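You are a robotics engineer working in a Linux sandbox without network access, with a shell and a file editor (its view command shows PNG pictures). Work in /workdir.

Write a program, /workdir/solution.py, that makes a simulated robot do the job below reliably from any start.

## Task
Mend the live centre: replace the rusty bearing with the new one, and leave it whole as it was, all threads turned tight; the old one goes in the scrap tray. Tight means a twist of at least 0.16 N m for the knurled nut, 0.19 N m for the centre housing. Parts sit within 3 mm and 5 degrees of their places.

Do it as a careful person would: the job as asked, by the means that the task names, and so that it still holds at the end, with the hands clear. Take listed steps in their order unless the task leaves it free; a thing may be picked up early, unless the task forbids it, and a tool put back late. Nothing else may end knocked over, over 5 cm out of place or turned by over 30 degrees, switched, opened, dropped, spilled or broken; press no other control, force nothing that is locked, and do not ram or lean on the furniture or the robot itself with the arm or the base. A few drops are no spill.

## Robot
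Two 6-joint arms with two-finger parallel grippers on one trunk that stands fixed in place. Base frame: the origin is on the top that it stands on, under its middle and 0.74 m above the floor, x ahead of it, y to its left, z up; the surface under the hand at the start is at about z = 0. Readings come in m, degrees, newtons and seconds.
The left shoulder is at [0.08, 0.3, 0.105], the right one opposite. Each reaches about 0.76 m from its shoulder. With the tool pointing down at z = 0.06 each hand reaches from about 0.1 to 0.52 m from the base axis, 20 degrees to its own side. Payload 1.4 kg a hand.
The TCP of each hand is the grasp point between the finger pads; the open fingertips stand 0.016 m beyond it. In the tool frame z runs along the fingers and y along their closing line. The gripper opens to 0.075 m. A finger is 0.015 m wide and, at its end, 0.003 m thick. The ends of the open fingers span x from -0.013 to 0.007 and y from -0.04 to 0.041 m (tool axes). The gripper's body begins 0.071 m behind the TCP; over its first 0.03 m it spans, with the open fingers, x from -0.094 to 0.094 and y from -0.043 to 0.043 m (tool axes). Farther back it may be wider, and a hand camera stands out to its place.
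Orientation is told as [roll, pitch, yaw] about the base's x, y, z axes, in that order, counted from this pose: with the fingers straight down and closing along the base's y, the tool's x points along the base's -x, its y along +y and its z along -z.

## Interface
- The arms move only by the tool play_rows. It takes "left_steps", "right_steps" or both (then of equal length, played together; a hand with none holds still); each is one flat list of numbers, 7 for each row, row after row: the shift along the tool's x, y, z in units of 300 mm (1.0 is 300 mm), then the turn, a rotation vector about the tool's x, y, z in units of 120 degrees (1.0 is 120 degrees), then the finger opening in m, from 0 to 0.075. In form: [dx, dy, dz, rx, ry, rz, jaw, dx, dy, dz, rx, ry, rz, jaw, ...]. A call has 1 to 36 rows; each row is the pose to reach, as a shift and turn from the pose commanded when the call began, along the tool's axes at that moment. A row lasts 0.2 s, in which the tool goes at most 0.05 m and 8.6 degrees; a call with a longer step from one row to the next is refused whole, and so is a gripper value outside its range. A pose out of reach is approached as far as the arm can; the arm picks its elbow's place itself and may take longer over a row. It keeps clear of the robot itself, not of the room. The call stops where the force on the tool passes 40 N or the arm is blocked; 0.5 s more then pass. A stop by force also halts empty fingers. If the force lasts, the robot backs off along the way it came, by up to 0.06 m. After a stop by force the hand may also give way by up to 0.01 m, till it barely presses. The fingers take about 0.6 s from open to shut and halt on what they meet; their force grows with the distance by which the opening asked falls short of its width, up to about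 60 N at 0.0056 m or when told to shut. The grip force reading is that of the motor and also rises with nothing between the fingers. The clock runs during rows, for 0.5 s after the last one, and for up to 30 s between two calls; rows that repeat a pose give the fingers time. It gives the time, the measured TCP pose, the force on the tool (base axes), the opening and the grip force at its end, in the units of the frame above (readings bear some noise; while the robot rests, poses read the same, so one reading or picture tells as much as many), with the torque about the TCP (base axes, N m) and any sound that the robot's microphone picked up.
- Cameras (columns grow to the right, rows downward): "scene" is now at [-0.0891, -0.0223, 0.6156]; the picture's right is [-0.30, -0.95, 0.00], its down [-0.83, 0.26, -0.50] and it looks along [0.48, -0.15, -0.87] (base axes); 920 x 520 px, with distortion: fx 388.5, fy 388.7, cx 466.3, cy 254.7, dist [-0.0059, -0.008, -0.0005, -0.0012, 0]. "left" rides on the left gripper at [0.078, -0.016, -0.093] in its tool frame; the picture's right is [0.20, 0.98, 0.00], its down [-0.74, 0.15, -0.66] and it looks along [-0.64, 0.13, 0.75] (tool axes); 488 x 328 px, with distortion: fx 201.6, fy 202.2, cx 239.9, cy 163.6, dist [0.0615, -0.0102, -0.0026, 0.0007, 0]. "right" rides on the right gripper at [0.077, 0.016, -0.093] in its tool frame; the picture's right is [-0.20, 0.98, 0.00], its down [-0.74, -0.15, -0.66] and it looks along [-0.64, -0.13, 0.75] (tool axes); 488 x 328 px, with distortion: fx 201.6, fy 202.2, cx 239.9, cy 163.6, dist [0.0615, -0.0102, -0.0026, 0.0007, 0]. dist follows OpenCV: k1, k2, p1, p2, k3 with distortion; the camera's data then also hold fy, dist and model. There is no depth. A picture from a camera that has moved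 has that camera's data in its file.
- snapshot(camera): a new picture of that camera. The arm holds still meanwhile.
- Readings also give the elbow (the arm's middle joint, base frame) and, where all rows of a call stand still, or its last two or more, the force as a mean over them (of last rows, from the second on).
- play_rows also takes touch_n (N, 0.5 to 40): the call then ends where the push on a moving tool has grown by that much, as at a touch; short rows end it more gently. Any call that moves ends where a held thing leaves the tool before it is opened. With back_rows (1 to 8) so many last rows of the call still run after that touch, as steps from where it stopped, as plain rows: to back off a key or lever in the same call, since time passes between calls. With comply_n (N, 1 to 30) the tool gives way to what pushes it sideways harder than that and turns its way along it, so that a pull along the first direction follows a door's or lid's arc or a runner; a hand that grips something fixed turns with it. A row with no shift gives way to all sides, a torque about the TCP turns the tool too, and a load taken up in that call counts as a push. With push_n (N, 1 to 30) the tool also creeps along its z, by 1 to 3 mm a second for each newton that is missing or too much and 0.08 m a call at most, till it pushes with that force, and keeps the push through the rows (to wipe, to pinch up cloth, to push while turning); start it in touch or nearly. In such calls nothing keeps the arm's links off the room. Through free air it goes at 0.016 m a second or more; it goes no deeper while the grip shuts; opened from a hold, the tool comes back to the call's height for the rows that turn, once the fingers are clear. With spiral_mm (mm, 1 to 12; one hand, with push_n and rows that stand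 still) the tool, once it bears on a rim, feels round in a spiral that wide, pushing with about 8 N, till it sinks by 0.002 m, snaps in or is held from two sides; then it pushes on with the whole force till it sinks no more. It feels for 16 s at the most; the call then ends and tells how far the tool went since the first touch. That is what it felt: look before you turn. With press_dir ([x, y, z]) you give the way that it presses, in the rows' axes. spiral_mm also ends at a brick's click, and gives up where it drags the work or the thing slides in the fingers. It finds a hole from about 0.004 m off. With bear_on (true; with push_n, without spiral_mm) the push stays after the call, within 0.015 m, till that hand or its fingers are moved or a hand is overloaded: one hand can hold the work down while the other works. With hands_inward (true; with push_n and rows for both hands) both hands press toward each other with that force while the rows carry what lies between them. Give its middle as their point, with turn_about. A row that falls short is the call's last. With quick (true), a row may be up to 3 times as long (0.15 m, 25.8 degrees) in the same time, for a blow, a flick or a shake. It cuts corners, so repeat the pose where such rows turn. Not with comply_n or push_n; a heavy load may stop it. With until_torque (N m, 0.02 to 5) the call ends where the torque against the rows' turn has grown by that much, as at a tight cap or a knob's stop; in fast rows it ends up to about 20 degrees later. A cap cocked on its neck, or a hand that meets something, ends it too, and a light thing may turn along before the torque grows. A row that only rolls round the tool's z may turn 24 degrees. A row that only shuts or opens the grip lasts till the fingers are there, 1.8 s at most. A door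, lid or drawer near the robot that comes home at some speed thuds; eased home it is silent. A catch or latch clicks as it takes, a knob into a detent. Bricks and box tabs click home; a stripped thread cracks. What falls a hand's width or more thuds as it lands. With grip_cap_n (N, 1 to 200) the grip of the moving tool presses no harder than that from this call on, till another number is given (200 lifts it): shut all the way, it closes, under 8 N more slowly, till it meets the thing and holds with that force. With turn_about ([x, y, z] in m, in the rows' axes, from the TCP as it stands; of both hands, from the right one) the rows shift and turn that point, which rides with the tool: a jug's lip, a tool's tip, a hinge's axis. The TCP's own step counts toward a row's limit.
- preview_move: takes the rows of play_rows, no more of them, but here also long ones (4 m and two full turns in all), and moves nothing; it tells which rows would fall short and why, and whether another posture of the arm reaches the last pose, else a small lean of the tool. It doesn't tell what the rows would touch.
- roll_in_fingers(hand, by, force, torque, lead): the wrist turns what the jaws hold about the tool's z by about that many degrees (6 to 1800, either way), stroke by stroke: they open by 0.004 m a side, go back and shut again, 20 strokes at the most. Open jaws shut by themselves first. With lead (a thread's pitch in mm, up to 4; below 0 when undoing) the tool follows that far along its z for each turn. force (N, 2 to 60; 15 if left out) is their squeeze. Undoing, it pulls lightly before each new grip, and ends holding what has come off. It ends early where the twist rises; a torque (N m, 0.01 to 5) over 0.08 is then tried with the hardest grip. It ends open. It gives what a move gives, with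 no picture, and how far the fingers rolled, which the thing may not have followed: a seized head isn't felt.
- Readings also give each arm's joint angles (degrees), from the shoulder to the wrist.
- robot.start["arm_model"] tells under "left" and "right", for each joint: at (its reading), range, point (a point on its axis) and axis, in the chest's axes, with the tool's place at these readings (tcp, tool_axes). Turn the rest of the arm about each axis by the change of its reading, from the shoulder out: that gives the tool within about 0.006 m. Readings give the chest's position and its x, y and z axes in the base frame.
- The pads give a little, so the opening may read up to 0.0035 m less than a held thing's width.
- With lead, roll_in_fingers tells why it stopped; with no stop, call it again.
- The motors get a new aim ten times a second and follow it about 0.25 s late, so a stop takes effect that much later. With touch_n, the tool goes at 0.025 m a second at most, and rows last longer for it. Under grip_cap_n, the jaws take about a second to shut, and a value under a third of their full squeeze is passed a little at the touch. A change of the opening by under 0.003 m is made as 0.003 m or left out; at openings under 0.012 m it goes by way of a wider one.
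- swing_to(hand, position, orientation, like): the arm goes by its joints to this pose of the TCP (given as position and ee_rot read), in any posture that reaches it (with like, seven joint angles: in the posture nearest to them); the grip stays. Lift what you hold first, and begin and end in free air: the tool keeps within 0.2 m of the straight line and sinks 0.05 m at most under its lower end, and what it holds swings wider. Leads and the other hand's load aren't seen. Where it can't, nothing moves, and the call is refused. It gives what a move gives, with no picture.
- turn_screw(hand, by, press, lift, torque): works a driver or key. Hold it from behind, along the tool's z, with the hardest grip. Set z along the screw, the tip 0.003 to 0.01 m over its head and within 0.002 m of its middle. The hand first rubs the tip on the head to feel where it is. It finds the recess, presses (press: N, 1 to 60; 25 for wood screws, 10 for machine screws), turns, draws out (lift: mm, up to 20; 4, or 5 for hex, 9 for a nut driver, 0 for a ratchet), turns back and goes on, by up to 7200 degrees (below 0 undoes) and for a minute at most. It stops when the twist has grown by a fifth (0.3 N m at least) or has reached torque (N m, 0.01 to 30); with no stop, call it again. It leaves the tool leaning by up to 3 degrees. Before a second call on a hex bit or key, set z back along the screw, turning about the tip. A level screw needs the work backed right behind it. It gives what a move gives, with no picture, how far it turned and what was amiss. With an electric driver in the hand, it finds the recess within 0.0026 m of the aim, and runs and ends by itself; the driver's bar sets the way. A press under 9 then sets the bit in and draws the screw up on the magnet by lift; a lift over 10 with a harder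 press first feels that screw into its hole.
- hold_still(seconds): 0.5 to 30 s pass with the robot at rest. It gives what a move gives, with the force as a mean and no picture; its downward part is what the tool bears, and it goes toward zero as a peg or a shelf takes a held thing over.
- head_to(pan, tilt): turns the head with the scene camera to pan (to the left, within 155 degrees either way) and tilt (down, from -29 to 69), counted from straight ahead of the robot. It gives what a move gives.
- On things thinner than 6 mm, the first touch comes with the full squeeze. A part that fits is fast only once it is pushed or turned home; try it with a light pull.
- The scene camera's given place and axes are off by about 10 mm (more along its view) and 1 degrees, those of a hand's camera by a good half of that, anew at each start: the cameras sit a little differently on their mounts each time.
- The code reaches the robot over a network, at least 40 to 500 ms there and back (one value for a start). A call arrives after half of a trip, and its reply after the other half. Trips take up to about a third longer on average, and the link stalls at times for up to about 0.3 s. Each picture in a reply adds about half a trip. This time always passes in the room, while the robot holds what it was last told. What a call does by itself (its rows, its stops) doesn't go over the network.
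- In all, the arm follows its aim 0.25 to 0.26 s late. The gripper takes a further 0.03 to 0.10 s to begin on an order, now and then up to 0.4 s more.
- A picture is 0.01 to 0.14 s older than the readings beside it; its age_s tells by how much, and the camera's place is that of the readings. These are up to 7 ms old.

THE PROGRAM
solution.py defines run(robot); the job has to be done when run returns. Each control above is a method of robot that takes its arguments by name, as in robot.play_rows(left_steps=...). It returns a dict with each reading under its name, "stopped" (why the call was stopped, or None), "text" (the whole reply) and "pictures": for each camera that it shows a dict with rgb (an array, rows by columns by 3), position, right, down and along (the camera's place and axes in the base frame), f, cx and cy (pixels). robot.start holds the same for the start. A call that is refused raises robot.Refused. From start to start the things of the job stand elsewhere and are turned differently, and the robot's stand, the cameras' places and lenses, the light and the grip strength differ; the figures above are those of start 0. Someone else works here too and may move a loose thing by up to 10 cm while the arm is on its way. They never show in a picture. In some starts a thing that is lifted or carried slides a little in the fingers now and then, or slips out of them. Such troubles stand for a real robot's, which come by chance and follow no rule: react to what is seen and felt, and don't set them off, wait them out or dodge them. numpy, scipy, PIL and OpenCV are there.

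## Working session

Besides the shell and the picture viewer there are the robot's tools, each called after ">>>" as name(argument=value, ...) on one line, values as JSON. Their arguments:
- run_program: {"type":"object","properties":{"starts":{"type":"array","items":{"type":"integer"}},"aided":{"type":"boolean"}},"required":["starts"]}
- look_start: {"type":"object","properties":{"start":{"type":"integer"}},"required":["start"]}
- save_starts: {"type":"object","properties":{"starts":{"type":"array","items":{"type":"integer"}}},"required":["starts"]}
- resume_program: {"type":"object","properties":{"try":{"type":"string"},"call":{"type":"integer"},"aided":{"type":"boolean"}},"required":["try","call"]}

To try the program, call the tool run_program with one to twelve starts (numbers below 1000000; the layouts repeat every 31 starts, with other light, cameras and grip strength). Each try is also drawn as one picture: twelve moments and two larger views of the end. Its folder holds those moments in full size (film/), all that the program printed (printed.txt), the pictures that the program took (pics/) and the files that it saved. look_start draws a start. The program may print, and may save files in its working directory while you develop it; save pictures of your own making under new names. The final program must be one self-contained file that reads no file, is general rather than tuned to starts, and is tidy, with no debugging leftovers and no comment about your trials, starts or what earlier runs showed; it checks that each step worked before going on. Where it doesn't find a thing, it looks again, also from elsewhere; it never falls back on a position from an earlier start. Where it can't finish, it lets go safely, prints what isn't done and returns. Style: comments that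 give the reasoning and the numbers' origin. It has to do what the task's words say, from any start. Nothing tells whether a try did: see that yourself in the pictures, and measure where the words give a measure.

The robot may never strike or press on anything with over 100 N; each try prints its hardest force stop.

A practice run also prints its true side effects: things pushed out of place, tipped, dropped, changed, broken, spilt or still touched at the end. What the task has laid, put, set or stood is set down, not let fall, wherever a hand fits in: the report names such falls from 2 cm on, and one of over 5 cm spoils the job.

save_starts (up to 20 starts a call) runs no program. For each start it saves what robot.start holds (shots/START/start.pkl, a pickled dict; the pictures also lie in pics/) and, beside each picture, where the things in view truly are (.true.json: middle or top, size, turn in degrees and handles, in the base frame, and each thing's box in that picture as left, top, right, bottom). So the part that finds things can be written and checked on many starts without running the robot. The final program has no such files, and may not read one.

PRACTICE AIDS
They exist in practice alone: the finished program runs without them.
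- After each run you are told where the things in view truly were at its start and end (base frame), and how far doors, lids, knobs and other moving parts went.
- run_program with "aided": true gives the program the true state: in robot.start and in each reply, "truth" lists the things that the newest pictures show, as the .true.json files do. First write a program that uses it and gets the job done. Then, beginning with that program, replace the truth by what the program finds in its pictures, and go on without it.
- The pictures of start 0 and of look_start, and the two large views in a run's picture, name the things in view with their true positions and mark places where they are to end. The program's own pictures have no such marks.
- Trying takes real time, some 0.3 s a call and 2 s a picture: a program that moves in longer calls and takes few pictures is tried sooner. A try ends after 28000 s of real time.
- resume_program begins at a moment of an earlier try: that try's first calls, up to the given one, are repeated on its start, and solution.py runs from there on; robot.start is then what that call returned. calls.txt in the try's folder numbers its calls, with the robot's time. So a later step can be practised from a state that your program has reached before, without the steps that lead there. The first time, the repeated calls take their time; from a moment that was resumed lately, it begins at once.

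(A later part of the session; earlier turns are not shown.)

```bash
cd /workdir; wc -l dev/src/*; cat dev/src/a_geometry.py dev/src/b_arm.py
```

```text
  146 dev/src/a_geometry.py
  217 dev/src/b_arm.py
  139 dev/src/c_space.py
  242 dev/src/d_vision.py
  150 dev/src/e_things.py
  346 dev/src/f_bench.py
  495 dev/src/g_job.py
 1735 total
"""Mend the live centre: strip it down to the rusty bearing, swap that, and build it up again.

The head camera lays out the table.  One arm does the job, steered by its hand camera: each look
at the fixture corrects the arm's joint offsets, and each loose part is looked at before it is
taken.  Lengths are in m, angles in degrees, unless a comment says otherwise.  A "pose" is
[x, y, z, yaw, tilt] of the TCP; a positive tilt leans the fingers away from the hand camera.
"""
from dataclasses import dataclass

import cv2
import numpy as np
from scipy.spatial.transform import Rotation

UP = np.array([0.0, 0.0, 1.0])
TOOL_DOWN = np.diag([-1.0, 1.0, -1.0])      # the tool's axes where ee_rot reads zero
RANDOM = np.random.default_rng(0)


class Trouble(Exception):
    """A step did not work out."""


# ---------------------------------------------------------------- geometry

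def sind(a):
    return np.sin(np.radians(a))


def cosd(a):
    return np.cos(np.radians(a))


def atand(y, x):
    return np.degrees(np.arctan2(y, x))


def wrap(a):
    return (a + 180) % 360 - 180


def norm(v):
    return np.linalg.norm(v, axis=-1)


def stack(*columns):
    return np.stack(np.broadcast_arrays(*columns), -1).astype(float)


def lattice(*axes):
    """All combinations of the given values, one to a row."""
    return stack(*np.meshgrid(*axes, indexing="ij")).reshape(-1, len(axes))


def about(axis, angle):
    """Rotation matrices about x (0), y (1) or z (2)."""
    i, j = (axis + 1) % 3, (axis + 2) % 3
    R = np.zeros(np.shape(angle) + (3, 3))
    R[..., axis, axis] = 1
    R[..., i, i] = R[..., j, j] = cosd(angle)
    R[..., j, i] = sind(angle)
    R[..., i, j] = -sind(angle)
    return R


def frame(p, R=np.eye(3)):
    M = np.zeros(np.broadcast_shapes(np.shape(p)[:-1], R.shape[:-2]) + (4, 4))
    M[..., :3, :3], M[..., :3, 3], M[..., 3, 3] = R, p, 1
    return M


def inverse(M):
    return np.linalg.inv(M)


def apply(M, points):
    return points @ np.swapaxes(M[..., :3, :3], -1, -2) + M[..., None, :3, 3]


def nudge(x):
    """The frame of a shift and a rotation vector (radians)."""
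    return frame(x[..., :3], Rotation.from_rotvec(x[..., 3:]).as_matrix())


def nudge_of(M):
    return np.concatenate([M[..., :3, 3], Rotation.from_matrix(M[..., :3, :3]).as_rotvec()], -1)


def tool_frame(pose):
    return frame(pose[..., :3], about(2, pose[..., 3]) @ about(1, -pose[..., 4]) @ TOOL_DOWN)


def moved(pose, by=(0, 0, 0), yaw=0):
    return pose + np.r_[by, yaw, 0]


class Chain:
    """Closed-form kinematics of one arm, from robot.start["arm_model"].

    Joints 2 to 4 bend in the upright plane that joint 1 turns; 5 and 6 cross in the wrist.
    The left arm's angles are mirrored so that one set of formulas serves both.
    """
    REAL = [0, 1, 3, 4, 5, 6]               # the third of the seven readings is no joint
    MIDDLE = np.array([0, 0, 0, 0, 90, 0])

    def __init__(self, model, chest):
        points = np.array(model["point"])[self.REAL] + chest
        axes = np.array(model["axis"])[self.REAL]
        self.sign = np.where([1, 0, 0, 0, 1, 1], axes[0, 2], 1)
        self.limits = np.sort(self.mirror(np.array(model["range"])[self.REAL].T), 0)
        wrist = points[5] + axes[5] * ((points[4] - points[5]) @ axes[5])
        self.base = np.r_[points[0, :2], points[1, 2]]
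        self.out = norm(points[1] - self.base)
        self.links = norm(np.diff([*points[1:4], wrist], axis=0))
        at = self.mirror(np.array(model["at"])[self.REAL])
        forearm = points[3] - points[2]
        self.crook = at[1] + at[2] - atand(norm(forearm[:2]), forearm[2])
        self.hand = np.array(model["tool_axes"]) @ (np.array(model["tcp"]) + chest - wrist)

    def mirror(self, q):
        return (q - self.MIDDLE) * self.sign + self.MIDDLE

    def skeleton(self, q):
        """Shoulder, elbow, end of the forearm and wrist."""
        lean = np.cumsum(q[..., 1:4], -1) - [0, self.crook, 0]
        sums = np.triu(np.ones((4, 4)))[1:] * self.links[:, None]
        r = self.out + sind(lean) @ sums
        return self.base + stack(r * cosd(q[..., :1]), r * sind(q[..., :1]), cosd(lean) @ sums)

    def forward(self, q):
        R = (about(2, q[..., 0]) @ about(1, q[..., 1:4].sum(-1) - 180) @ about(0, 90 - q[..., 4])
             @ about(2, -q[..., 5]) @ TOOL_DOWN)
        return frame(self.skeleton(q)[..., 3, :] + R @ self.hand, R)

    def joints(self, M):
        """The elbow-up angles for these tool frames; a stretched arm where they are too far."""
        upper, fore, last = self.links
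        wrist = M[..., :3, 3] - M[..., :3, :3] @ self.hand - self.base
        turn = atand(wrist[..., 1], wrist[..., 0])
        R = about(2, -turn) @ M[..., :3, :3] @ TOOL_DOWN
        lean = 180 + atand(R[..., 0, 2], R[..., 2, 2])
        r = norm(wrist[..., :2]) - self.out - last * sind(lean)
        z = wrist[..., 2] - last * cosd(lean)
        bend = np.degrees(np.arccos(np.clip((r * r + z * z - upper ** 2 - fore ** 2) / (2 * upper * fore), -1, 1)))
        shoulder = atand(r, z) - atand(fore * sind(bend), upper + fore * cosd(bend))
        return stack(turn, shoulder, bend + self.crook, lean - shoulder - bend - self.crook,
                     90 + np.degrees(np.arcsin(R[..., 1, 2])), -atand(R[..., 1, 0], R[..., 1, 1]))
from a_geometry import *


# ---------------------------------------------------------------- one arm

class Arm:
    """Moves one arm along poses, making up for its soft joints.

    The tool truly is where it would be with `error` added to the model: six joint offsets, a shift
    of the base and two tilts of it.  Each look at the fixture improves that estimate, as in a
    Kalman filter with the mean `steady` and the covariance `doubt`.
    """
    # A joint gives way by its torque over STIFFNESS (N m / rad), and friction leaves it short of
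    # its aim by SHORTFALL (going up, going down).  Both are ratios of aims to readings.
    STIFFNESS = np.array([80, 80, 80, 10, 10, 10.0])
    SHORTFALL = np.array([[0.55, 1.1, 0.9, 1.25, 1.0, 1.05], [-0.55, -1.3, -1.0, -1.15, -1.0, -1.05]])
    PLAY = np.array([0.27, 0.07, 0.03, 0.13, 0.15, 0.15])   # a link trails its motor so far, by the hand camera
    # The usual error and its spread: "2 to 6 degrees" in all, most of it in the light wrist.
    USUAL = np.array([0, 0.4, 0.4, 0, -0.6, 0, 0, 0, 0, -0.2, -0.8])
    SPREAD = np.array([0.6, 0.7, 0.7, 2.6, 1.4, 3.2, 0.03, 0.03, 0.03, 0.35, 0.35])
    DRIFT = np.array([0.15, 0.2, 0.2, 0.35, 0.3, 0.5, 0.0003, 0.0003, 0.0003, 0.02, 0.02])    # from look to look
    SHY = np.array([[1.0], [-1.0]])         # an aim right at a joint's end counts as out of reach

    def __init__(self, robot, side):
        self.robot, self.side = robot, side
        self.chain = Chain(robot.start["arm_model"][side], np.array(robot.start["chest position"]))
        self.base = self.chain.base[:2]
        self.error, self.steady, self.doubt, self.calibrated = self.USUAL, self.USUAL, np.diag(self.SPREAD ** 2), False
        self.trust_middle()
        self.shortfall = self.SHORTFALL.copy()
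        self.berth = 0.0                    # more room to its own body, once the robot has asked for it
        self.whim = 0.0                     # the yaw it prefers, counted from its own line
        self.load = 0.0                     # weight in the fingers, N
        self.held = self.grasp = None       # the part in the fingers, and its frame in the tool's
        self.taken = self.pinch = None      # that frame as it was taken; the opening when it was last seen
        self.camera = self.told_camera = None   # the camera's frame in the tool's: true, and as told
        self.table = None                   # the table's colour in that camera
        self.aim = None                     # the commanded joint angles, where they are known
        self.read(robot.start)
        self.jaw = min(self.opening, 0.075)

    def read(self, reply):
        def reading(name):
            return np.array(reply[f"{self.side}_{name}"], float)
        R = Rotation.from_euler("xyz", reading("ee_rot"), degrees=True).as_matrix() @ TOOL_DOWN
        # The angles and the pose are rounded separately, so their mean is finer than either.
        self.take_in((self.chain.mirror(reading("joint angles")[Chain.REAL]) + self.chain.joints(frame(reading("position"), R))) / 2)
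        self.opening, self.stopped = float(reading("opening")), reply.get("stopped") or ""

    def take_in(self, motors):
        self.q = motors if self.aim is None else motors - self.PLAY * np.tanh((self.aim - motors) / 0.4)

    def footing(self, error):
        foot = frame(np.r_[self.base, 0])
        return foot @ frame(error[..., 6:9], about(0, error[..., 9]) @ about(1, error[..., 10])) @ inverse(foot)

    def placed(self, readings, error):
        """The tool's true frames at these readings."""
        return self.footing(error) @ self.chain.forward(readings + error[..., :6])

    def trust_middle(self):
        """In the middle of its reach the hand is only "some millimetres" off, so the errors cancel there."""
        middle = np.r_[self.base + [0.34, 0], 0.12, 0, 0]
        steps = np.r_[np.zeros((1, 11)), np.diag(0.01 * self.SPREAD)]
        off = self.placed(self.chain.joints(tool_frame(middle)), self.steady + steps)[:, :3, 3] - middle[:3]
        slopes = (off[1:] - off[0]).T / (0.01 * self.SPREAD)
        gain = self.doubt @ slopes.T @ np.linalg.inv(slopes @ self.doubt @ slopes.T + 0.003 ** 2 * np.eye(3))
        self.error = self.steady = self.steady + gain @ ([-0.001, 0, 0.002] - off[0])
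        self.doubt = self.doubt - gain @ slopes @ self.doubt

    def learn(self, error, before, after):
        """Takes in the error that a look gave, with its covariances before and after the look."""
        gain = self.doubt @ np.linalg.inv(before)
        self.steady, self.doubt = self.steady + gain @ (error - self.steady), self.doubt - gain @ (before - after) @ gain.T
        self.error, self.calibrated = error, True

    @property
    def tool(self):
        return self.placed(self.q, self.error)

    @property
    def pose(self):
        M = self.tool
        return np.r_[M[:3, 3], atand(-M[0, 1], M[1, 1]), atand(-M[2, 0], -M[2, 2])]

    def bearing_to(self, point):
        return atand(point[..., 1] - self.base[1], point[..., 0] - self.base[0])

    def joints(self, poses):
        """The readings at these poses.  Up high joint 4 runs out, and the tool leans outward as it must."""
        M = inverse(self.footing(self.error)) @ tool_frame(poses)
        for _ in range(6):
            q = self.chain.joints(M) - self.error[:6]
            excess = np.clip(q[..., 3] - self.chain.limits[1, 3] + 2.5, 0, 25)
            if excess.max() < 0.3:
                break
            M[..., :3, :3] = about(2, q[..., 0]) @ about(1, -excess) @ about(2, -q[..., 0]) @ M[..., :3, :3]
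        return q

    def sag(self, q, load):
        z = self.chain.forward(q + np.r_[np.zeros((1, 6)), 0.01 * np.eye(6)])[:, 2, 3]
        return np.degrees(load * (z[1:] - z[0]) / np.radians(0.01) / self.STIFFNESS)

    def play(self, aims, jaws, **options):
        """Sends joint aims as rows; tells whether they ran to their end."""
        M = self.chain.forward(np.r_[[self.aim], aims])
        steps = nudge_of(inverse(M[:-1]) @ M[1:])
        # Quick rows may be 0.15 m and 25.8 degrees long.
        parts = np.maximum(norm(steps[:, :3]) / 0.12, norm(steps[:, 3:]) / np.radians(25)).astype(int) + 1
        aims = np.vstack([np.linspace(a, b, n + 1)[1:] for a, b, n in zip([self.aim, *aims], aims, parts)])
        jaws = np.repeat(np.broadcast_to(jaws, len(parts)), parts)
        for first in range(0, len(aims), 36):
            some = slice(first, first + 36)
            rows = nudge_of(inverse(self.chain.forward(self.aim)) @ self.chain.forward(aims[some]))
            rows = np.c_[rows[:, :3] / 0.3, rows[:, 3:] / np.radians(120), jaws[some]]
            reply = self.robot.play_rows(**{self.side + "_steps": rows.ravel().tolist()}, quick=True, **options)
            done = not (reply["stopped"] or "as far as the arm can" in reply["text"])
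            self.aim, self.jaw = aims[some][-1] if done else None, jaws[some][-1]
            self.read(reply)
            if not done:
                self.berth = min(self.berth + 0.003 * ("would meet" in reply["text"]), 0.009)
                return False
        return True

    def anchor(self):
        """Rows count from the commanded pose; this makes it known by commanding the present one."""
        self.aim = np.clip(self.q + self.sag(self.q, self.load), *self.chain.limits + self.SHY)
        M, like = self.chain.forward(self.aim), np.zeros(7)
        like[Chain.REAL] = self.chain.mirror(self.aim)
        angles = Rotation.from_matrix(M[:3, :3] @ TOOL_DOWN).as_euler("xyz", degrees=True)
        self.read(self.robot.swing_to(hand=self.side, position=M[:3, 3].tolist(),
                                      orientation=angles.tolist(), like=like.tolist()))

    def follow(self, poses, **options):
        return self.steer(self.joints(np.array(poses)), **options)

    def steer(self, goals, jaw=None, rest=0, load=None, learn=0.0, **options):
        """One row to a set of angles, and `rest` more at the last; each joint is led by its shortfall."""
        def band(q, weight):                # friction grows with the load on shoulder and elbow
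            return self.shortfall + np.outer([0.4, -0.4], np.abs(self.sag(q, weight)) * [0, 1, 1, 0, 0, 0])
        if self.aim is None:
            self.anchor()
        load = self.load if load is None else load
        lead = np.clip(self.aim - self.q - self.sag(self.q, self.load), *band(self.q, self.load)[::-1])
        last, way, aims = self.q.copy(), np.zeros(6), []
        for q in goals:
            going = np.abs(q - last) > 0.06
            way[going], last[going] = np.sign(q - last)[going], q[going]
            up, down = band(q, load)
            aims.append(q + np.select([way > 0, way < 0], [up, down], lead) + self.sag(q, load))
        self.load = load
        aims = np.clip(aims, *self.chain.limits + self.SHY)
        # The fingers move in rows of their own, which last until they are there.
        rows = [(self.aim, self.jaw)]
        for aim, opening in zip(aims, np.broadcast_to(self.jaw if jaw is None else jaw, len(aims))):
            rows += [(rows[-1][0], opening)] * int(abs(opening - rows[-1][1]) > 1e-4) + [(aim, opening)]
        done = self.play(*map(np.array, zip(*rows[1:], *rows[-1:] * rest)), **options)
        if done and learn:
            for j in np.flatnonzero(way):
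                self.shortfall[int(way[j] < 0), j] += learn * np.clip(goals[-1, j] - self.q[j], -0.8, 0.8)
            self.shortfall = np.clip(self.shortfall, self.SHORTFALL - 1.2, self.SHORTFALL + 1.2)
        return done

    def line(self, pose, step=0.02, **options):
        here = self.pose
        change = pose - here
        change[3] = wrap(change[3])
        n = int(max(norm(change[:3]) / step, norm(change[3:]) / 12)) + 1
        shares = np.r_[np.arange(1, n), [n - 0.25] * (n > 1), n] / n    # a short last row ends gently
        return self.follow(here + shares[:, None] * change, **options)

    def settle(self, pose, within=0.002):
        """Goes to a pose in free air; the joints stick and slip, so it may take a few goes."""
        for _ in range(3):
            if norm(self.pose[:3] - pose[:3]) > within:
                self.line(pose, rest=2, learn=0.3)

    def plumb(self, point, target, beyond):
        """Lowers a point of the tool through a target just below it, to within about 0.6 mm.

        Only the light wrist joints aim, always arriving from the same side.  Then only the shoulder
        moves, which near its own height goes straight down, while friction holds all the others.
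        """
        wrist, shoulder, usual = np.array([0, 0, 0, 1, 1, 0]), np.array([0, 1, 0, 0, 0, 0]), self.shortfall.copy()
        for tries_left in range(5, -1, -1):
            at = apply(self.placed(self.q + np.r_[np.zeros((1, 6)), 0.01 * np.eye(6)], self.error), point[None])[:, 0]
            slopes = (at[1:] - at[0]).T / 0.01
            turn = np.linalg.pinv(slopes * (wrist + shoulder)) @ (target - at[0])
            say("  plumb miss", (slopes @ (turn * wrist) * 1000)[:2], "over", round((at[0, 2] - target[2]) * 1000, 1))  #DEV
            if norm(slopes @ (turn * wrist)) < 0.0006 or not tries_left:
                break
            self.steer(self.q + wrist * (turn.clip(-2.5, 2.5) - [[1.5], [1.5], [0.4], [0]]), rest=1, learn=0.7)
        check_held(self)  #DEV
        self.steer(self.q + shoulder * (turn - beyond / slopes[2, 1]) * np.linspace(0, 1, 5)[1:, None], rest=1)
        self.shortfall = usual

    def touch_down(self, pose, beyond=0.014):
        """Lowers to a pose and on until something bears the hand; gives the height over the pose."""
        for depth in np.arange(0.005, beyond, 0.004):
            self.line(moved(pose, -depth * UP), step=0.008, rest=1)
            over = self.pose[2] - pose[2]
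            if over + depth > 0.003:        # in free air the hand ends within 2 mm of its aim
                break
        say(f"  touch: over {over*1000:.1f} depth {depth*1000:.0f} side {(self.pose-pose)[:2]*1000}")  #DEV
        return over

    def grip(self, jaw, **options):
        """Stops pushing, then moves the fingers."""
        self.follow([self.pose] * 2, jaw=[self.jaw, jaw], **options)

    def has(self, part, slid=False):
        """The pads give by about 1 mm; a tapered part gets narrower as it slides out."""
        return self.jaw == 0 and -0.002 - slid * part.taper < self.opening + 0.001 - part.width < 0.002

    @property
    def held_at(self):
        return (self.tool @ self.grasp)[:3, 3]
```

```bash
cd /workdir; cat dev/src/c_space.py dev/src/d_vision.py
```

```text
from b_arm import *


# ---------------------------------------------------------------- keeping clear

# Balls [x, y, z, radius] in the tool frame that cover the half-open fingers with their long heels,
# the gripper's body, the camera on its rod and the wrist (from the cameras' pictures of the hand).
# This is the right hand; the left one is its mirror image.
HAND = np.array([[x, side * y, z, r] for side in (-1, 1) for x, y, z, r in [
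    (-0.002, 0.026, 0.010, 0.006), (-0.010, 0.026, -0.010, 0.015), (-0.036, 0.032, -0.038, 0.020),
    (-0.008, 0.038, -0.052, 0.020), (-0.072, 0.035, -0.056, 0.021), (-0.068, 0.016, -0.088, 0.027),
    (-0.016, 0.018, -0.080, 0.026)]]
    + [[-0.044, 0, -0.125, 0.032], [-0.044, 0, -0.170, 0.036], [0.086, 0.016, -0.103, 0.018], [0.04, 0.008, -0.112, 0.012]])
BULKY = np.flatnonzero(HAND[:, 2] < -0.05)  # the balls that must also stay off the table
ALONG_LINKS = np.maximum(0, 1 - np.abs(np.arange(0.5, 2.1, 0.25)[:, None] - np.arange(4)))
AMPLE = 0.03                                # more room than this is not sought


def block(at, half=(0, 0), radius=0.0, top=0.0, yaw=0.0, lean=0.0, bottom=-1.0):
    """An obstacle: an upright box with rounded sides, whose front (-y) may lean back."""
    return np.array([at[0], at[1], yaw, *half, radius, bottom, top, lean])


# The robot's fixed parts, as far as preview_move keeps off them.  A foot blocks up to its pedestal's top.
MAST = [block((0, 0), radius=0.052, top=0.05), block((0, 0), radius=0.036, top=0.8)]
FOOT, FOOT_TOP = (0.035, 0.100), 0.058


def distances(points, blocks):
    """From each point (last axis but one) to each block (last axis)."""
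    x, y, yaw, half_x, half_y, radius, bottom, top, lean = np.array(blocks, np.float32).T
    points = points.astype(np.float32)
    dx, dy, z = points[..., :1] - x, points[..., 1:2] - y, points[..., 2:]
    u, v = np.abs(dx * cosd(yaw) + dy * sind(yaw)) - half_x, dy * cosd(yaw) - dx * sind(yaw)
    v = np.maximum(v - half_y, z * sind(lean) - (v + half_y) * cosd(lean))
    beside = np.hypot(np.maximum(u, 0), np.maximum(v, 0)) - radius
    return np.hypot(np.maximum(beside, 0), np.maximum(np.maximum(z - top, bottom - z), 0))


def hand_balls(arm):
    return HAND * [1, -np.sign(arm.base[1]), 1, 1]


def self_clearance(arm, q):
    """The hand's room to the robot's feet and mast, and to its own pedestal, shoulder and upper arm."""
    chain, balls = arm.chain, hand_balls(arm)[:-1]      # the camera's thin rod does not count
    hand, bones = apply(chain.forward(q), balls[:, :3]), chain.skeleton(q)
    hand_off, upper = hand - bones[..., :1, :], bones[..., 1:2, :] - bones[..., :1, :]
    along = np.clip((hand_off * upper).sum(-1, keepdims=True) / chain.links[0] ** 2, 0, 1)
    fixed = [block(arm.base * [1, side], FOOT, 0, FOOT_TOP) for side in (-1, 1)] + [block(arm.base, radius=0.066, top=0.07), *MAST]
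    nearest = np.minimum.reduce([distances(hand, fixed).min(-1), norm(hand_off) - 0.051, norm(hand_off - along * upper) - 0.032])
    return (nearest - balls[:, 3]).min(-1) - arm.berth


def body(arm, q):
    """The centres and radii of the balls that cover the arm and what it holds."""
    balls = hand_balls(arm)
    if arm.held:
        balls = np.vstack([balls, np.c_[apply(arm.grasp, arm.held.balls[:, :3]), arm.held.balls[:, 3]]])
    bones = arm.chain.skeleton(q)
    # The motor of joint 5 stands out from the wrist, square to the last link.
    motor = bones[..., 3, :] + 0.85 * np.cross(bones[..., 3, :] - bones[..., 2, :], about(2, q[..., 0])[..., 1])
    centres = np.concatenate([apply(arm.chain.forward(q), balls[:, :3]), ALONG_LINKS @ bones, motor[..., None, :]], -2)
    return centres, np.r_[balls[:, 3], [0.04] * (len(ALONG_LINKS) + 1)]


def clearance(arm, poses, blocks, give=90):
    """The least room round the arm at each pose; -1 if out of reach or leaning by `give` to reach."""
    readings = arm.joints(poses)
    tool = arm.placed(readings, arm.error)
    q = arm.chain.joints(tool)
    centres, radii = body(arm, q)
    room = (distances(centres, blocks).min(-1) - radii).min(-1)
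    over_table = (centres[..., 2] - radii)[..., BULKY].min(-1)
    able = ((readings > arm.chain.limits[0] + 1.8) & (readings < arm.chain.limits[1] - 1.8)).all(-1)
    able &= readings[..., 2] > arm.chain.crook + 15     # a straight elbow cannot place the hand
    able &= (tool * tool_frame(poses))[..., :3, 2].sum(-1) > cosd(give)
    # The robot refuses by its readings, but bumps where it truly is.
    return np.where(able, np.minimum.reduce([room, over_table, self_clearance(arm, readings), self_clearance(arm, q)]), -1)


def placing(point, in_tool, yaw, tilt):
    """The poses that put a point of the tool frame at a point of the world."""
    R = tool_frame(stack(0, 0, 0, yaw, tilt))[..., :3, :3]
    return stack(*np.moveaxis(point - R @ in_tool, -1, 0), yaw, tilt)


def stances(arm, points, in_tool, blocks, tilts=(0,), yaws=np.arange(-110, 111, 5), give=3):
    """For each set of points (last axes: n by 3), the best [yaw, tilt] to visit them, and its room."""
    yaw, tilt = lattice(yaws, tilts).T
    absolute = arm.bearing_to(points[..., :1, :]) + yaw
    poses = placing(points[..., None, :, :], in_tool, absolute[..., None], tilt[:, None])
    room = clearance(arm, poses, blocks, give).min(-1)
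    # With room enough, an upright hand in line with the arm is the most exact.
    best = np.argmax(np.minimum(room, AMPLE) - 4e-5 * np.abs(yaw - arm.whim) - 4e-4 * np.abs(tilt - tilts[0]), -1)[..., None]
    return stack(*(np.take_along_axis(np.broadcast_to(v, room.shape), best, -1)[..., 0] for v in (absolute, tilt, room)))


def route(arm, goal, blocks, pace=1.0, keep_tilt=False):
    """Rows of poses from here to the goal by way of two corners, found by random search."""
    ahead = arm.chain.limits[:, 0].mean()

    def polar(pose):
        bearing = wrap(arm.bearing_to(pose) - ahead) + ahead
        return np.array([bearing, norm(pose[:2] - arm.base), pose[2], wrap(pose[3] - bearing), pose[4]])

    def paths(corners, n):
        knots = np.concatenate([np.broadcast_to(ends[:1], (len(corners), 1, 5)), corners,
                                np.broadcast_to(ends[1:], (len(corners), 1, 5))], 1)
        weights = np.maximum(0, 1 - np.abs(np.linspace(0, 3, 3 * n + 1)[:, None] - np.arange(4)))
        bearing, r, z, yaw, tilt = np.moveaxis(weights @ knots, -1, 0)
        poses = stack(arm.base[0] + r * cosd(bearing), arm.base[1] + r * sind(bearing), z, yaw + bearing, tilt)
        room = clearance(arm, poses, blocks, 4 if keep_tilt else 90)
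        steps = np.diff(poses, axis=1)
        # A row goes 0.055 m or 16 degrees in the open, less where it is tight.
        slow = np.clip(AMPLE / np.maximum(room[:, 1:], 1e-4), 1, 2.5)
        return poses, room, np.maximum(norm(steps[..., :3]) / 0.055, norm(steps[..., 3:]) / 16) * slow

    ends = np.array([polar(arm.pose), polar(goal)])
    best = np.linspace(*ends, 4)[1:3]
    spread = np.array([12, 0.05, 0.04, 30, 0 if keep_tilt else 8])
    tries = np.array([best] + [np.c_[ends[:, :2], np.maximum(ends[:, 2], z), ends[:, 3:]] for z in np.arange(0.06, 0.36, 0.03)])
    for scale in (1, 1.5, 0.6, 0.3, 2, 1, 0.5, 0.25):
        poses, room, rows = paths(tries, 10)
        floor = np.minimum(poses[:, 0, 2], poses[:, -1, 2])[:, None].clip(max=0.05)
        lack = np.maximum(1 - room / AMPLE, 0).clip(max=3) + 50 * np.maximum(floor - poses[..., 2], 0)
        k = np.argmin(rows.sum(1) + (3 * lack[:, 1:] ** 2 * (rows + 0.1)).sum(1))
        best, least = tries[k], min(room[k, 0], room[k, -1], AMPLE)
        if room[k].min() > least - 0.002 and (k == 0 or scale < 1) or room[k].min() > least / 2 and scale < 0.5:
            break
        tries = best + RANDOM.normal(size=(120, 2, 5)) * spread * scale
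        tries[0] = best
    poses, room, rows = (v[0] for v in paths(best[None], 30))
    if room.min() < min(room[0], room[-1], 0.002) - 0.002 or room[-1] < -0.5:
        raise Trouble("there is no clear way for the arm")
    clock = np.r_[0, np.cumsum(rows + 1e-6)] / pace
    n = int(clock[-1]) + 2
    speed = np.minimum(np.minimum(np.arange(n) + 1, n - np.arange(n) - 0.3), 2)     # eased at both ends
    return stack(*(np.interp(np.cumsum(speed) / speed.sum() * clock[-1], clock, column) for column in poses.T))
from c_space import *


# ---------------------------------------------------------------- seeing

# What an outline point expects: any change, a darker or a lighter inside, bare table outside,
# or the thing's own hue inside.
ANY, DARK, LIGHT, TABLE, HUE = 0, 1, -1, 2, 3
# A tint is the log of a colour over the table's, as lightness, red against blue, and green.
# Taken so, it is the same under every light and colour cast.
TINT_AXES = np.array([[1 / 3, 1 / 3, 1 / 3], [1, 0, -1], [-0.5, 1, -0.5]], np.float32)


def likeness(tints, tint, slack):
    return np.exp(-0.5 * (((tints - np.float32(tint)) / np.float32(slack)) ** 2).sum(-1))


class View:
    """A picture with the frame of its camera."""

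    def __init__(self, picture):
        axes, _, turn = np.linalg.svd(np.array([picture[k] for k in ("right", "down", "along")], float).T)
        self.frame = frame(np.array(picture["position"], float), axes @ turn)
        self.focal = np.array([picture["f"], picture.get("fy", picture["f"])])
        self.centre = np.array([picture["cx"], picture["cy"]])
        self.lens = picture.get("dist", [0] * 5)
        self.rgb = cv2.GaussianBlur(picture["rgb"].astype(np.float32), (0, 0), 0.6)
        self.tints = np.log(cv2.GaussianBlur(self.rgb, (0, 0), 0.6) + 8) @ TINT_AXES.T
        self.layers = np.dstack([self.tints, np.zeros_like(self.tints[..., 0])])    # fourth: is it table?
        self.open = np.ones(self.rgb.shape[:2], np.float32)                         # 0 behind the hand

    def pixels(self, points):
        """Where points of the camera's frame show."""
        depth = np.maximum(points[..., 2], 1e-3)
        x, y = points[..., 0] / depth, points[..., 1] / depth
        k1, k2, p1, p2, k3 = self.lens
        r = np.minimum(x * x + y * y, 3)
        gain = 1 + r * (k1 + r * (k2 + r * k3))
        return stack(x * gain + 2 * p1 * x * y + p2 * (r + 2 * x * x),
                     y * gain + 2 * p2 * x * y + p1 * (r + 2 * y * y)) * self.focal + self.centre

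    def project(self, points):
        return self.pixels(apply(inverse(self.frame), points))

    def sample(self, image, pixels):
        flat = pixels.reshape(-1, 2).astype(np.float32)
        rows = np.resize(flat, (len(flat) // 1000 + 1, 1000, 2))    # remap wants a picture's shape
        values = cv2.remap(image, rows, None, cv2.INTER_LINEAR, borderMode=cv2.BORDER_CONSTANT)
        return values.reshape(-1, *image.shape[2:])[:len(flat)].reshape(pixels.shape[:-1] + image.shape[2:])

    def shows(self, pixels):
        return self.sample(cv2.erode(self.open, np.ones((5, 5)), borderValue=0), pixels) > 0.5

    def hide(self, points):
        """Marks the hull of these points of the camera's frame as hidden."""
        cv2.fillConvexPoly(self.open, cv2.convexHull(self.pixels(points).clip(-4e3, 4e3).astype(np.int32)), 0)

    def learn_table(self, points, usual=None):
        """Takes the table's colour from points of which most lie on it; too few leave the usual one."""
        pixels = self.project(points)
        pixels = pixels[self.shows(pixels)][:150]
        self.table = np.median(self.sample(self.tints, pixels), 0) if len(pixels) > 15 or usual is None else usual
        self.layers[..., :3] = self.tints - self.table
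        self.layers[..., 3] = likeness(self.layers[..., :3], (-0.15, -0.01, 0), (0.55, 0.10, 0.055))

    def outline(self, placed, edges):
        """The pixels of outline points and their outward normals in the picture."""
        at, along, out = (self.pixels(apply(placed, edges[:, :3] + 1e-4 * step))
                          for step in (0, edges[:, 3:6], edges[:, 6:9]))
        normal = (along - at)[..., ::-1] * [1, -1]
        normal *= (np.sign(((out - at) * normal).sum(-1)) / (norm(normal) + 1e-12))[..., None]
        return at, normal

    def nearest_edges(self, at, normal, kind, hue, reach):
        """How many pixels along each normal the best edge lies, and how strong it is."""
        t = np.arange(-reach - 1, reach + 1.01, 0.5)
        line, beside = at[:, None] + normal[:, None] * t[:, None], (normal[:, ::-1] * [1, -1])[:, None]
        profile = sum(self.sample(self.rgb, line + k * beside) for k in (-1, 0, 1)) / 3
        slope, t, kind = profile[:, 2:] - profile[:, :-2], t[2:-2], kind[:, None]
        rise = np.select([np.abs(kind) == 1, kind == HUE], [kind * slope.mean(-1), -slope @ (hue @ TINT_AXES)], np.sqrt((slope ** 2).mean(-1)))
        before, peak, after = rise[:, :-2], rise[:, 1:-1], rise[:, 2:]
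        merit = np.sqrt(np.maximum(peak, 0)) * np.exp(-(t / reach) ** 2) * (peak >= before) * (peak > after)
        best = np.arange(len(at)), merit.argmax(1)
        shift = t[best[1]] + 0.25 * (before - after)[best] / np.minimum((before - 2 * peak + after)[best], -1e-6)
        found = (merit[best] > 0) & (peak[best] > 2.5)                  # grain stays below 2.5 grey levels
        return np.where(found, shift, 0), np.where(found, peak[best], 0)


def straight(a, b, out, n, kind, margin=0.08):
    """Outline points, as rows of place, direction, outward direction and kind."""
    a, b = np.array(a, float), np.array(b, float)
    return np.c_[a + (b - a) * np.linspace(margin, 1 - margin, n)[:, None], np.tile([*(b - a) / norm(b - a), *out, kind], (n, 1))]


def circle(radius, z, n, first=0, last=None):
    angles = np.linspace(first, first + 360 - 360 / n if last is None else last, n)
    return stack(radius * cosd(angles), radius * sind(angles), z)


def arc(radius, z, first, last, n, kind, out=(1, 0)):
    radial = circle(1, 0, n, first, last)
    return np.c_[radial * radius + z * UP, np.cross(UP, radial), radial * out[0] + UP * out[1], np.full(n, kind)]


def flanks(eye, radius, bottom, top, n, kind):
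    angle = np.degrees(np.arccos(radius / max(norm(eye[:2]), radius)))
    return np.vstack([straight(e * radius + UP * bottom, e * radius + UP * top, e, n, kind)
                      for e in circle(1, 0, 2, -angle, angle)])


def box_outline(eye, half, top, bottom, n, kind):
    """Against its ground a box shows the lower edges of its near sides and the upper of the others."""
    sides = []
    for k, out in enumerate(circle(1, 0, 4)):
        middle = out * half[k % 2] + UP * (bottom if eye @ out > half[k % 2] else top)
        along = np.cross(UP, out) * half[1 - k % 2]
        sides.append(straight(middle - along, middle + along, out, n, kind))
    return np.vstack(sides)


def unhidden(edges, eye, blocks):
    rays = edges[:, None, :3] + (eye - edges[:, None, :3]) * np.linspace(0.02, 0.6, 30)[:, None]
    return edges[distances(rays, blocks).min((1, 2)) > 0]


@dataclass
class Shape:
    """How a thing looks: its outline as seen from an eye point, and spots of a known tint."""
    outline: callable
    spots: np.ndarray = None
    tint: tuple = (0, 0, 0)
    slack: tuple = (0.5, 0.3, 0.15)
    round: bool = False

    @property
    def hue(self):
        return np.r_[0, self.tint[1:]] / max(norm(self.tint[1:]), 1e-6)

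    def facing(self, placed):
        """A round thing's frame is turned so that its x points to the camera."""
        if not self.round:
            return placed
        eye = -(placed[..., None, :3, 3] @ placed[..., :3, :3])[..., 0, :]
        return placed @ frame(np.zeros(3), about(2, atand(eye[..., 1], eye[..., 0])))


@dataclass
class Match:
    values: np.ndarray
    doubt: np.ndarray
    outline: float                          # the share of the outline that lies on an edge
    contrast: float                         # 1 if all of it parts the colours that it should
    colour: float                           # 1 if all spots have the right tint

    def __str__(self):  #DEV
        return f"[{self.merit:.2f}: o{self.outline:.2f} c{self.contrast:.2f} t{self.colour:.2f}] {np.round(self.values, 4).tolist()}"  #DEV
  #DEV
    @property
    def merit(self):
        return min(self.outline, 1.5 * self.contrast, 2 * self.colour)


def colour_score(view, shape, placed):
    if shape.spots is None:
        return np.ones(placed.shape[:-2])
    pixels = view.pixels(apply(placed, shape.spots))
    shown = view.shows(pixels)
    like = likeness(view.sample(view.layers, pixels)[..., :3], shape.tint, shape.slack)
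    return (like * shown).sum(-1) / np.maximum(shown.sum(-1), len(shape.spots) / 2)


def contrast_score(view, shape, edges, placed, gap):
    at, normal = view.outline(placed, edges)
    step = view.sample(view.layers, at + gap * normal) - view.sample(view.layers, at - gap * normal)
    kind, shown = edges[:, 9], view.shows(at)
    score = np.select([kind == TABLE, kind == ANY, kind == HUE],
                      [step[..., 3] / 0.8, norm(step[..., :3]) / 0.5, -step[..., :3] @ shape.hue / (0.55 * norm(shape.tint[1:]) + 1e-6)],
                      kind * step[..., 0] / 0.5)
    return (score.clip(-1, 1) * shown).sum(-1) / np.maximum(shown.sum(-1), len(edges) / 2)


def match(view, shape, place, guess, doubt, gap=3.0, tries=600):
    """Fits a shape to the picture; place(values) gives its frames in the camera's.

    A random search within the doubt (a covariance, or deviations) finds it to a pixel or two;
    least squares on the nearest edges, weighed against the guess, then settles it.
    """
    doubt = np.diag(np.square(doubt)) if np.ndim(doubt) == 1 else doubt
    values, trust, root = np.array(guess, float), np.linalg.inv(doubt), np.linalg.cholesky(doubt)

    def edges_at(values):
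        return shape.outline(inverse(shape.facing(place(values)))[:3, 3])

    for scale, share in ((1.3, 1), (0.5, 0.8), (0.2, 0.6)):
        some = values + scale * RANDOM.normal(size=(int(tries * share ** 2), len(values))) @ root.T
        some[0] = values
        placed = shape.facing(place(some))
        score = contrast_score(view, shape, edges_at(values), placed, max(gap * share, 1.3)) + 0.5 * colour_score(view, shape, placed)
        values = some[np.argmax(score - 0.006 * ((some - guess) @ trust * (some - guess)).sum(1))]
    for reach in (gap + 0.5, gap, 2, 1.5, 1.5):
        edges = edges_at(values)
        at, normal = view.outline(shape.facing(place(values)), edges)
        shown = view.shows(at)
        shift, strength = view.nearest_edges(at, normal, edges[:, 9], shape.hue, reach)
        # Neighbours err alike, so an outline counts as 40 points good to half a pixel.
        weight = shown * np.minimum(strength / 10, 1) / (1 + (shift / (0.25 * reach + 0.1)) ** 2) * 40 / len(edges) / 0.25
        steps = 1e-3 * np.sqrt(np.diag(doubt))
        shifted = view.pixels(apply(shape.facing(place(values + np.diag(steps))), edges[:, :3]))
        slopes = ((shifted - at) * normal).sum(-1) / steps[:, None]
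        after = np.linalg.inv(slopes * weight @ slopes.T + trust)
        values = values + after @ (slopes * weight @ shift - trust @ (values - guess))
    placed, on_edge = shape.facing(place(values)), (np.abs(shift) < 0.8) & (strength > 0) & shown
    view.drawn = getattr(view, "drawn", []) + [(at[shown], on_edge[shown])]  #DEV
    return Match(values, after, on_edge.sum() / max(shown.sum(), len(edges) / 2),
                 float(contrast_score(view, shape, edges, placed, gap)), float(colour_score(view, shape, placed)))


def standing(view):
    """place() for things that stand upright at [x, y, z, yaw]."""
    return lambda v: inverse(view.frame) @ frame(v[..., :3], about(2, v[..., 3]))


def sweep(view, shape, places, doubt, gap=2.0, keep=3):
    """The best match among many [x, y, z, yaw]; they are sifted by colour, then by outline."""
    place, edges = standing(view), shape.outline(np.array([0.2 * shape.round, 0, 0.5]))
    ground = edges[edges[:, 9] == TABLE][::3]
    ground = ground[:, :3] + (0.006 + 1.5 * doubt[0]) * ground[:, 6:9] if len(ground) else shape.spots * [2.3, 2.3, 0]

    def sift(some):
        placed = shape.facing(place(some))
        return colour_score(view, shape, placed) * view.sample(view.layers[..., 3], view.pixels(apply(placed, ground))).mean(-1)

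    colour = np.concatenate([sift(some) for some in np.array_split(places, len(places) // 20000 + 1)])
    order = np.argsort(-colour)[:2000]
    places = places[order]
    score = contrast_score(view, shape, edges, shape.facing(place(places)), gap + 0.5) + colour[order]
    matches = []
    for _ in range(keep):
        best = places[np.argmax(score)]
        matches.append(match(view, shape, place, best, doubt, gap, tries=300))
        score[norm(places[:, :2] - best[:2]) < 0.02] = -9
    return max(matches, key=lambda m: m.outline + m.contrast + 2 * m.colour)
```

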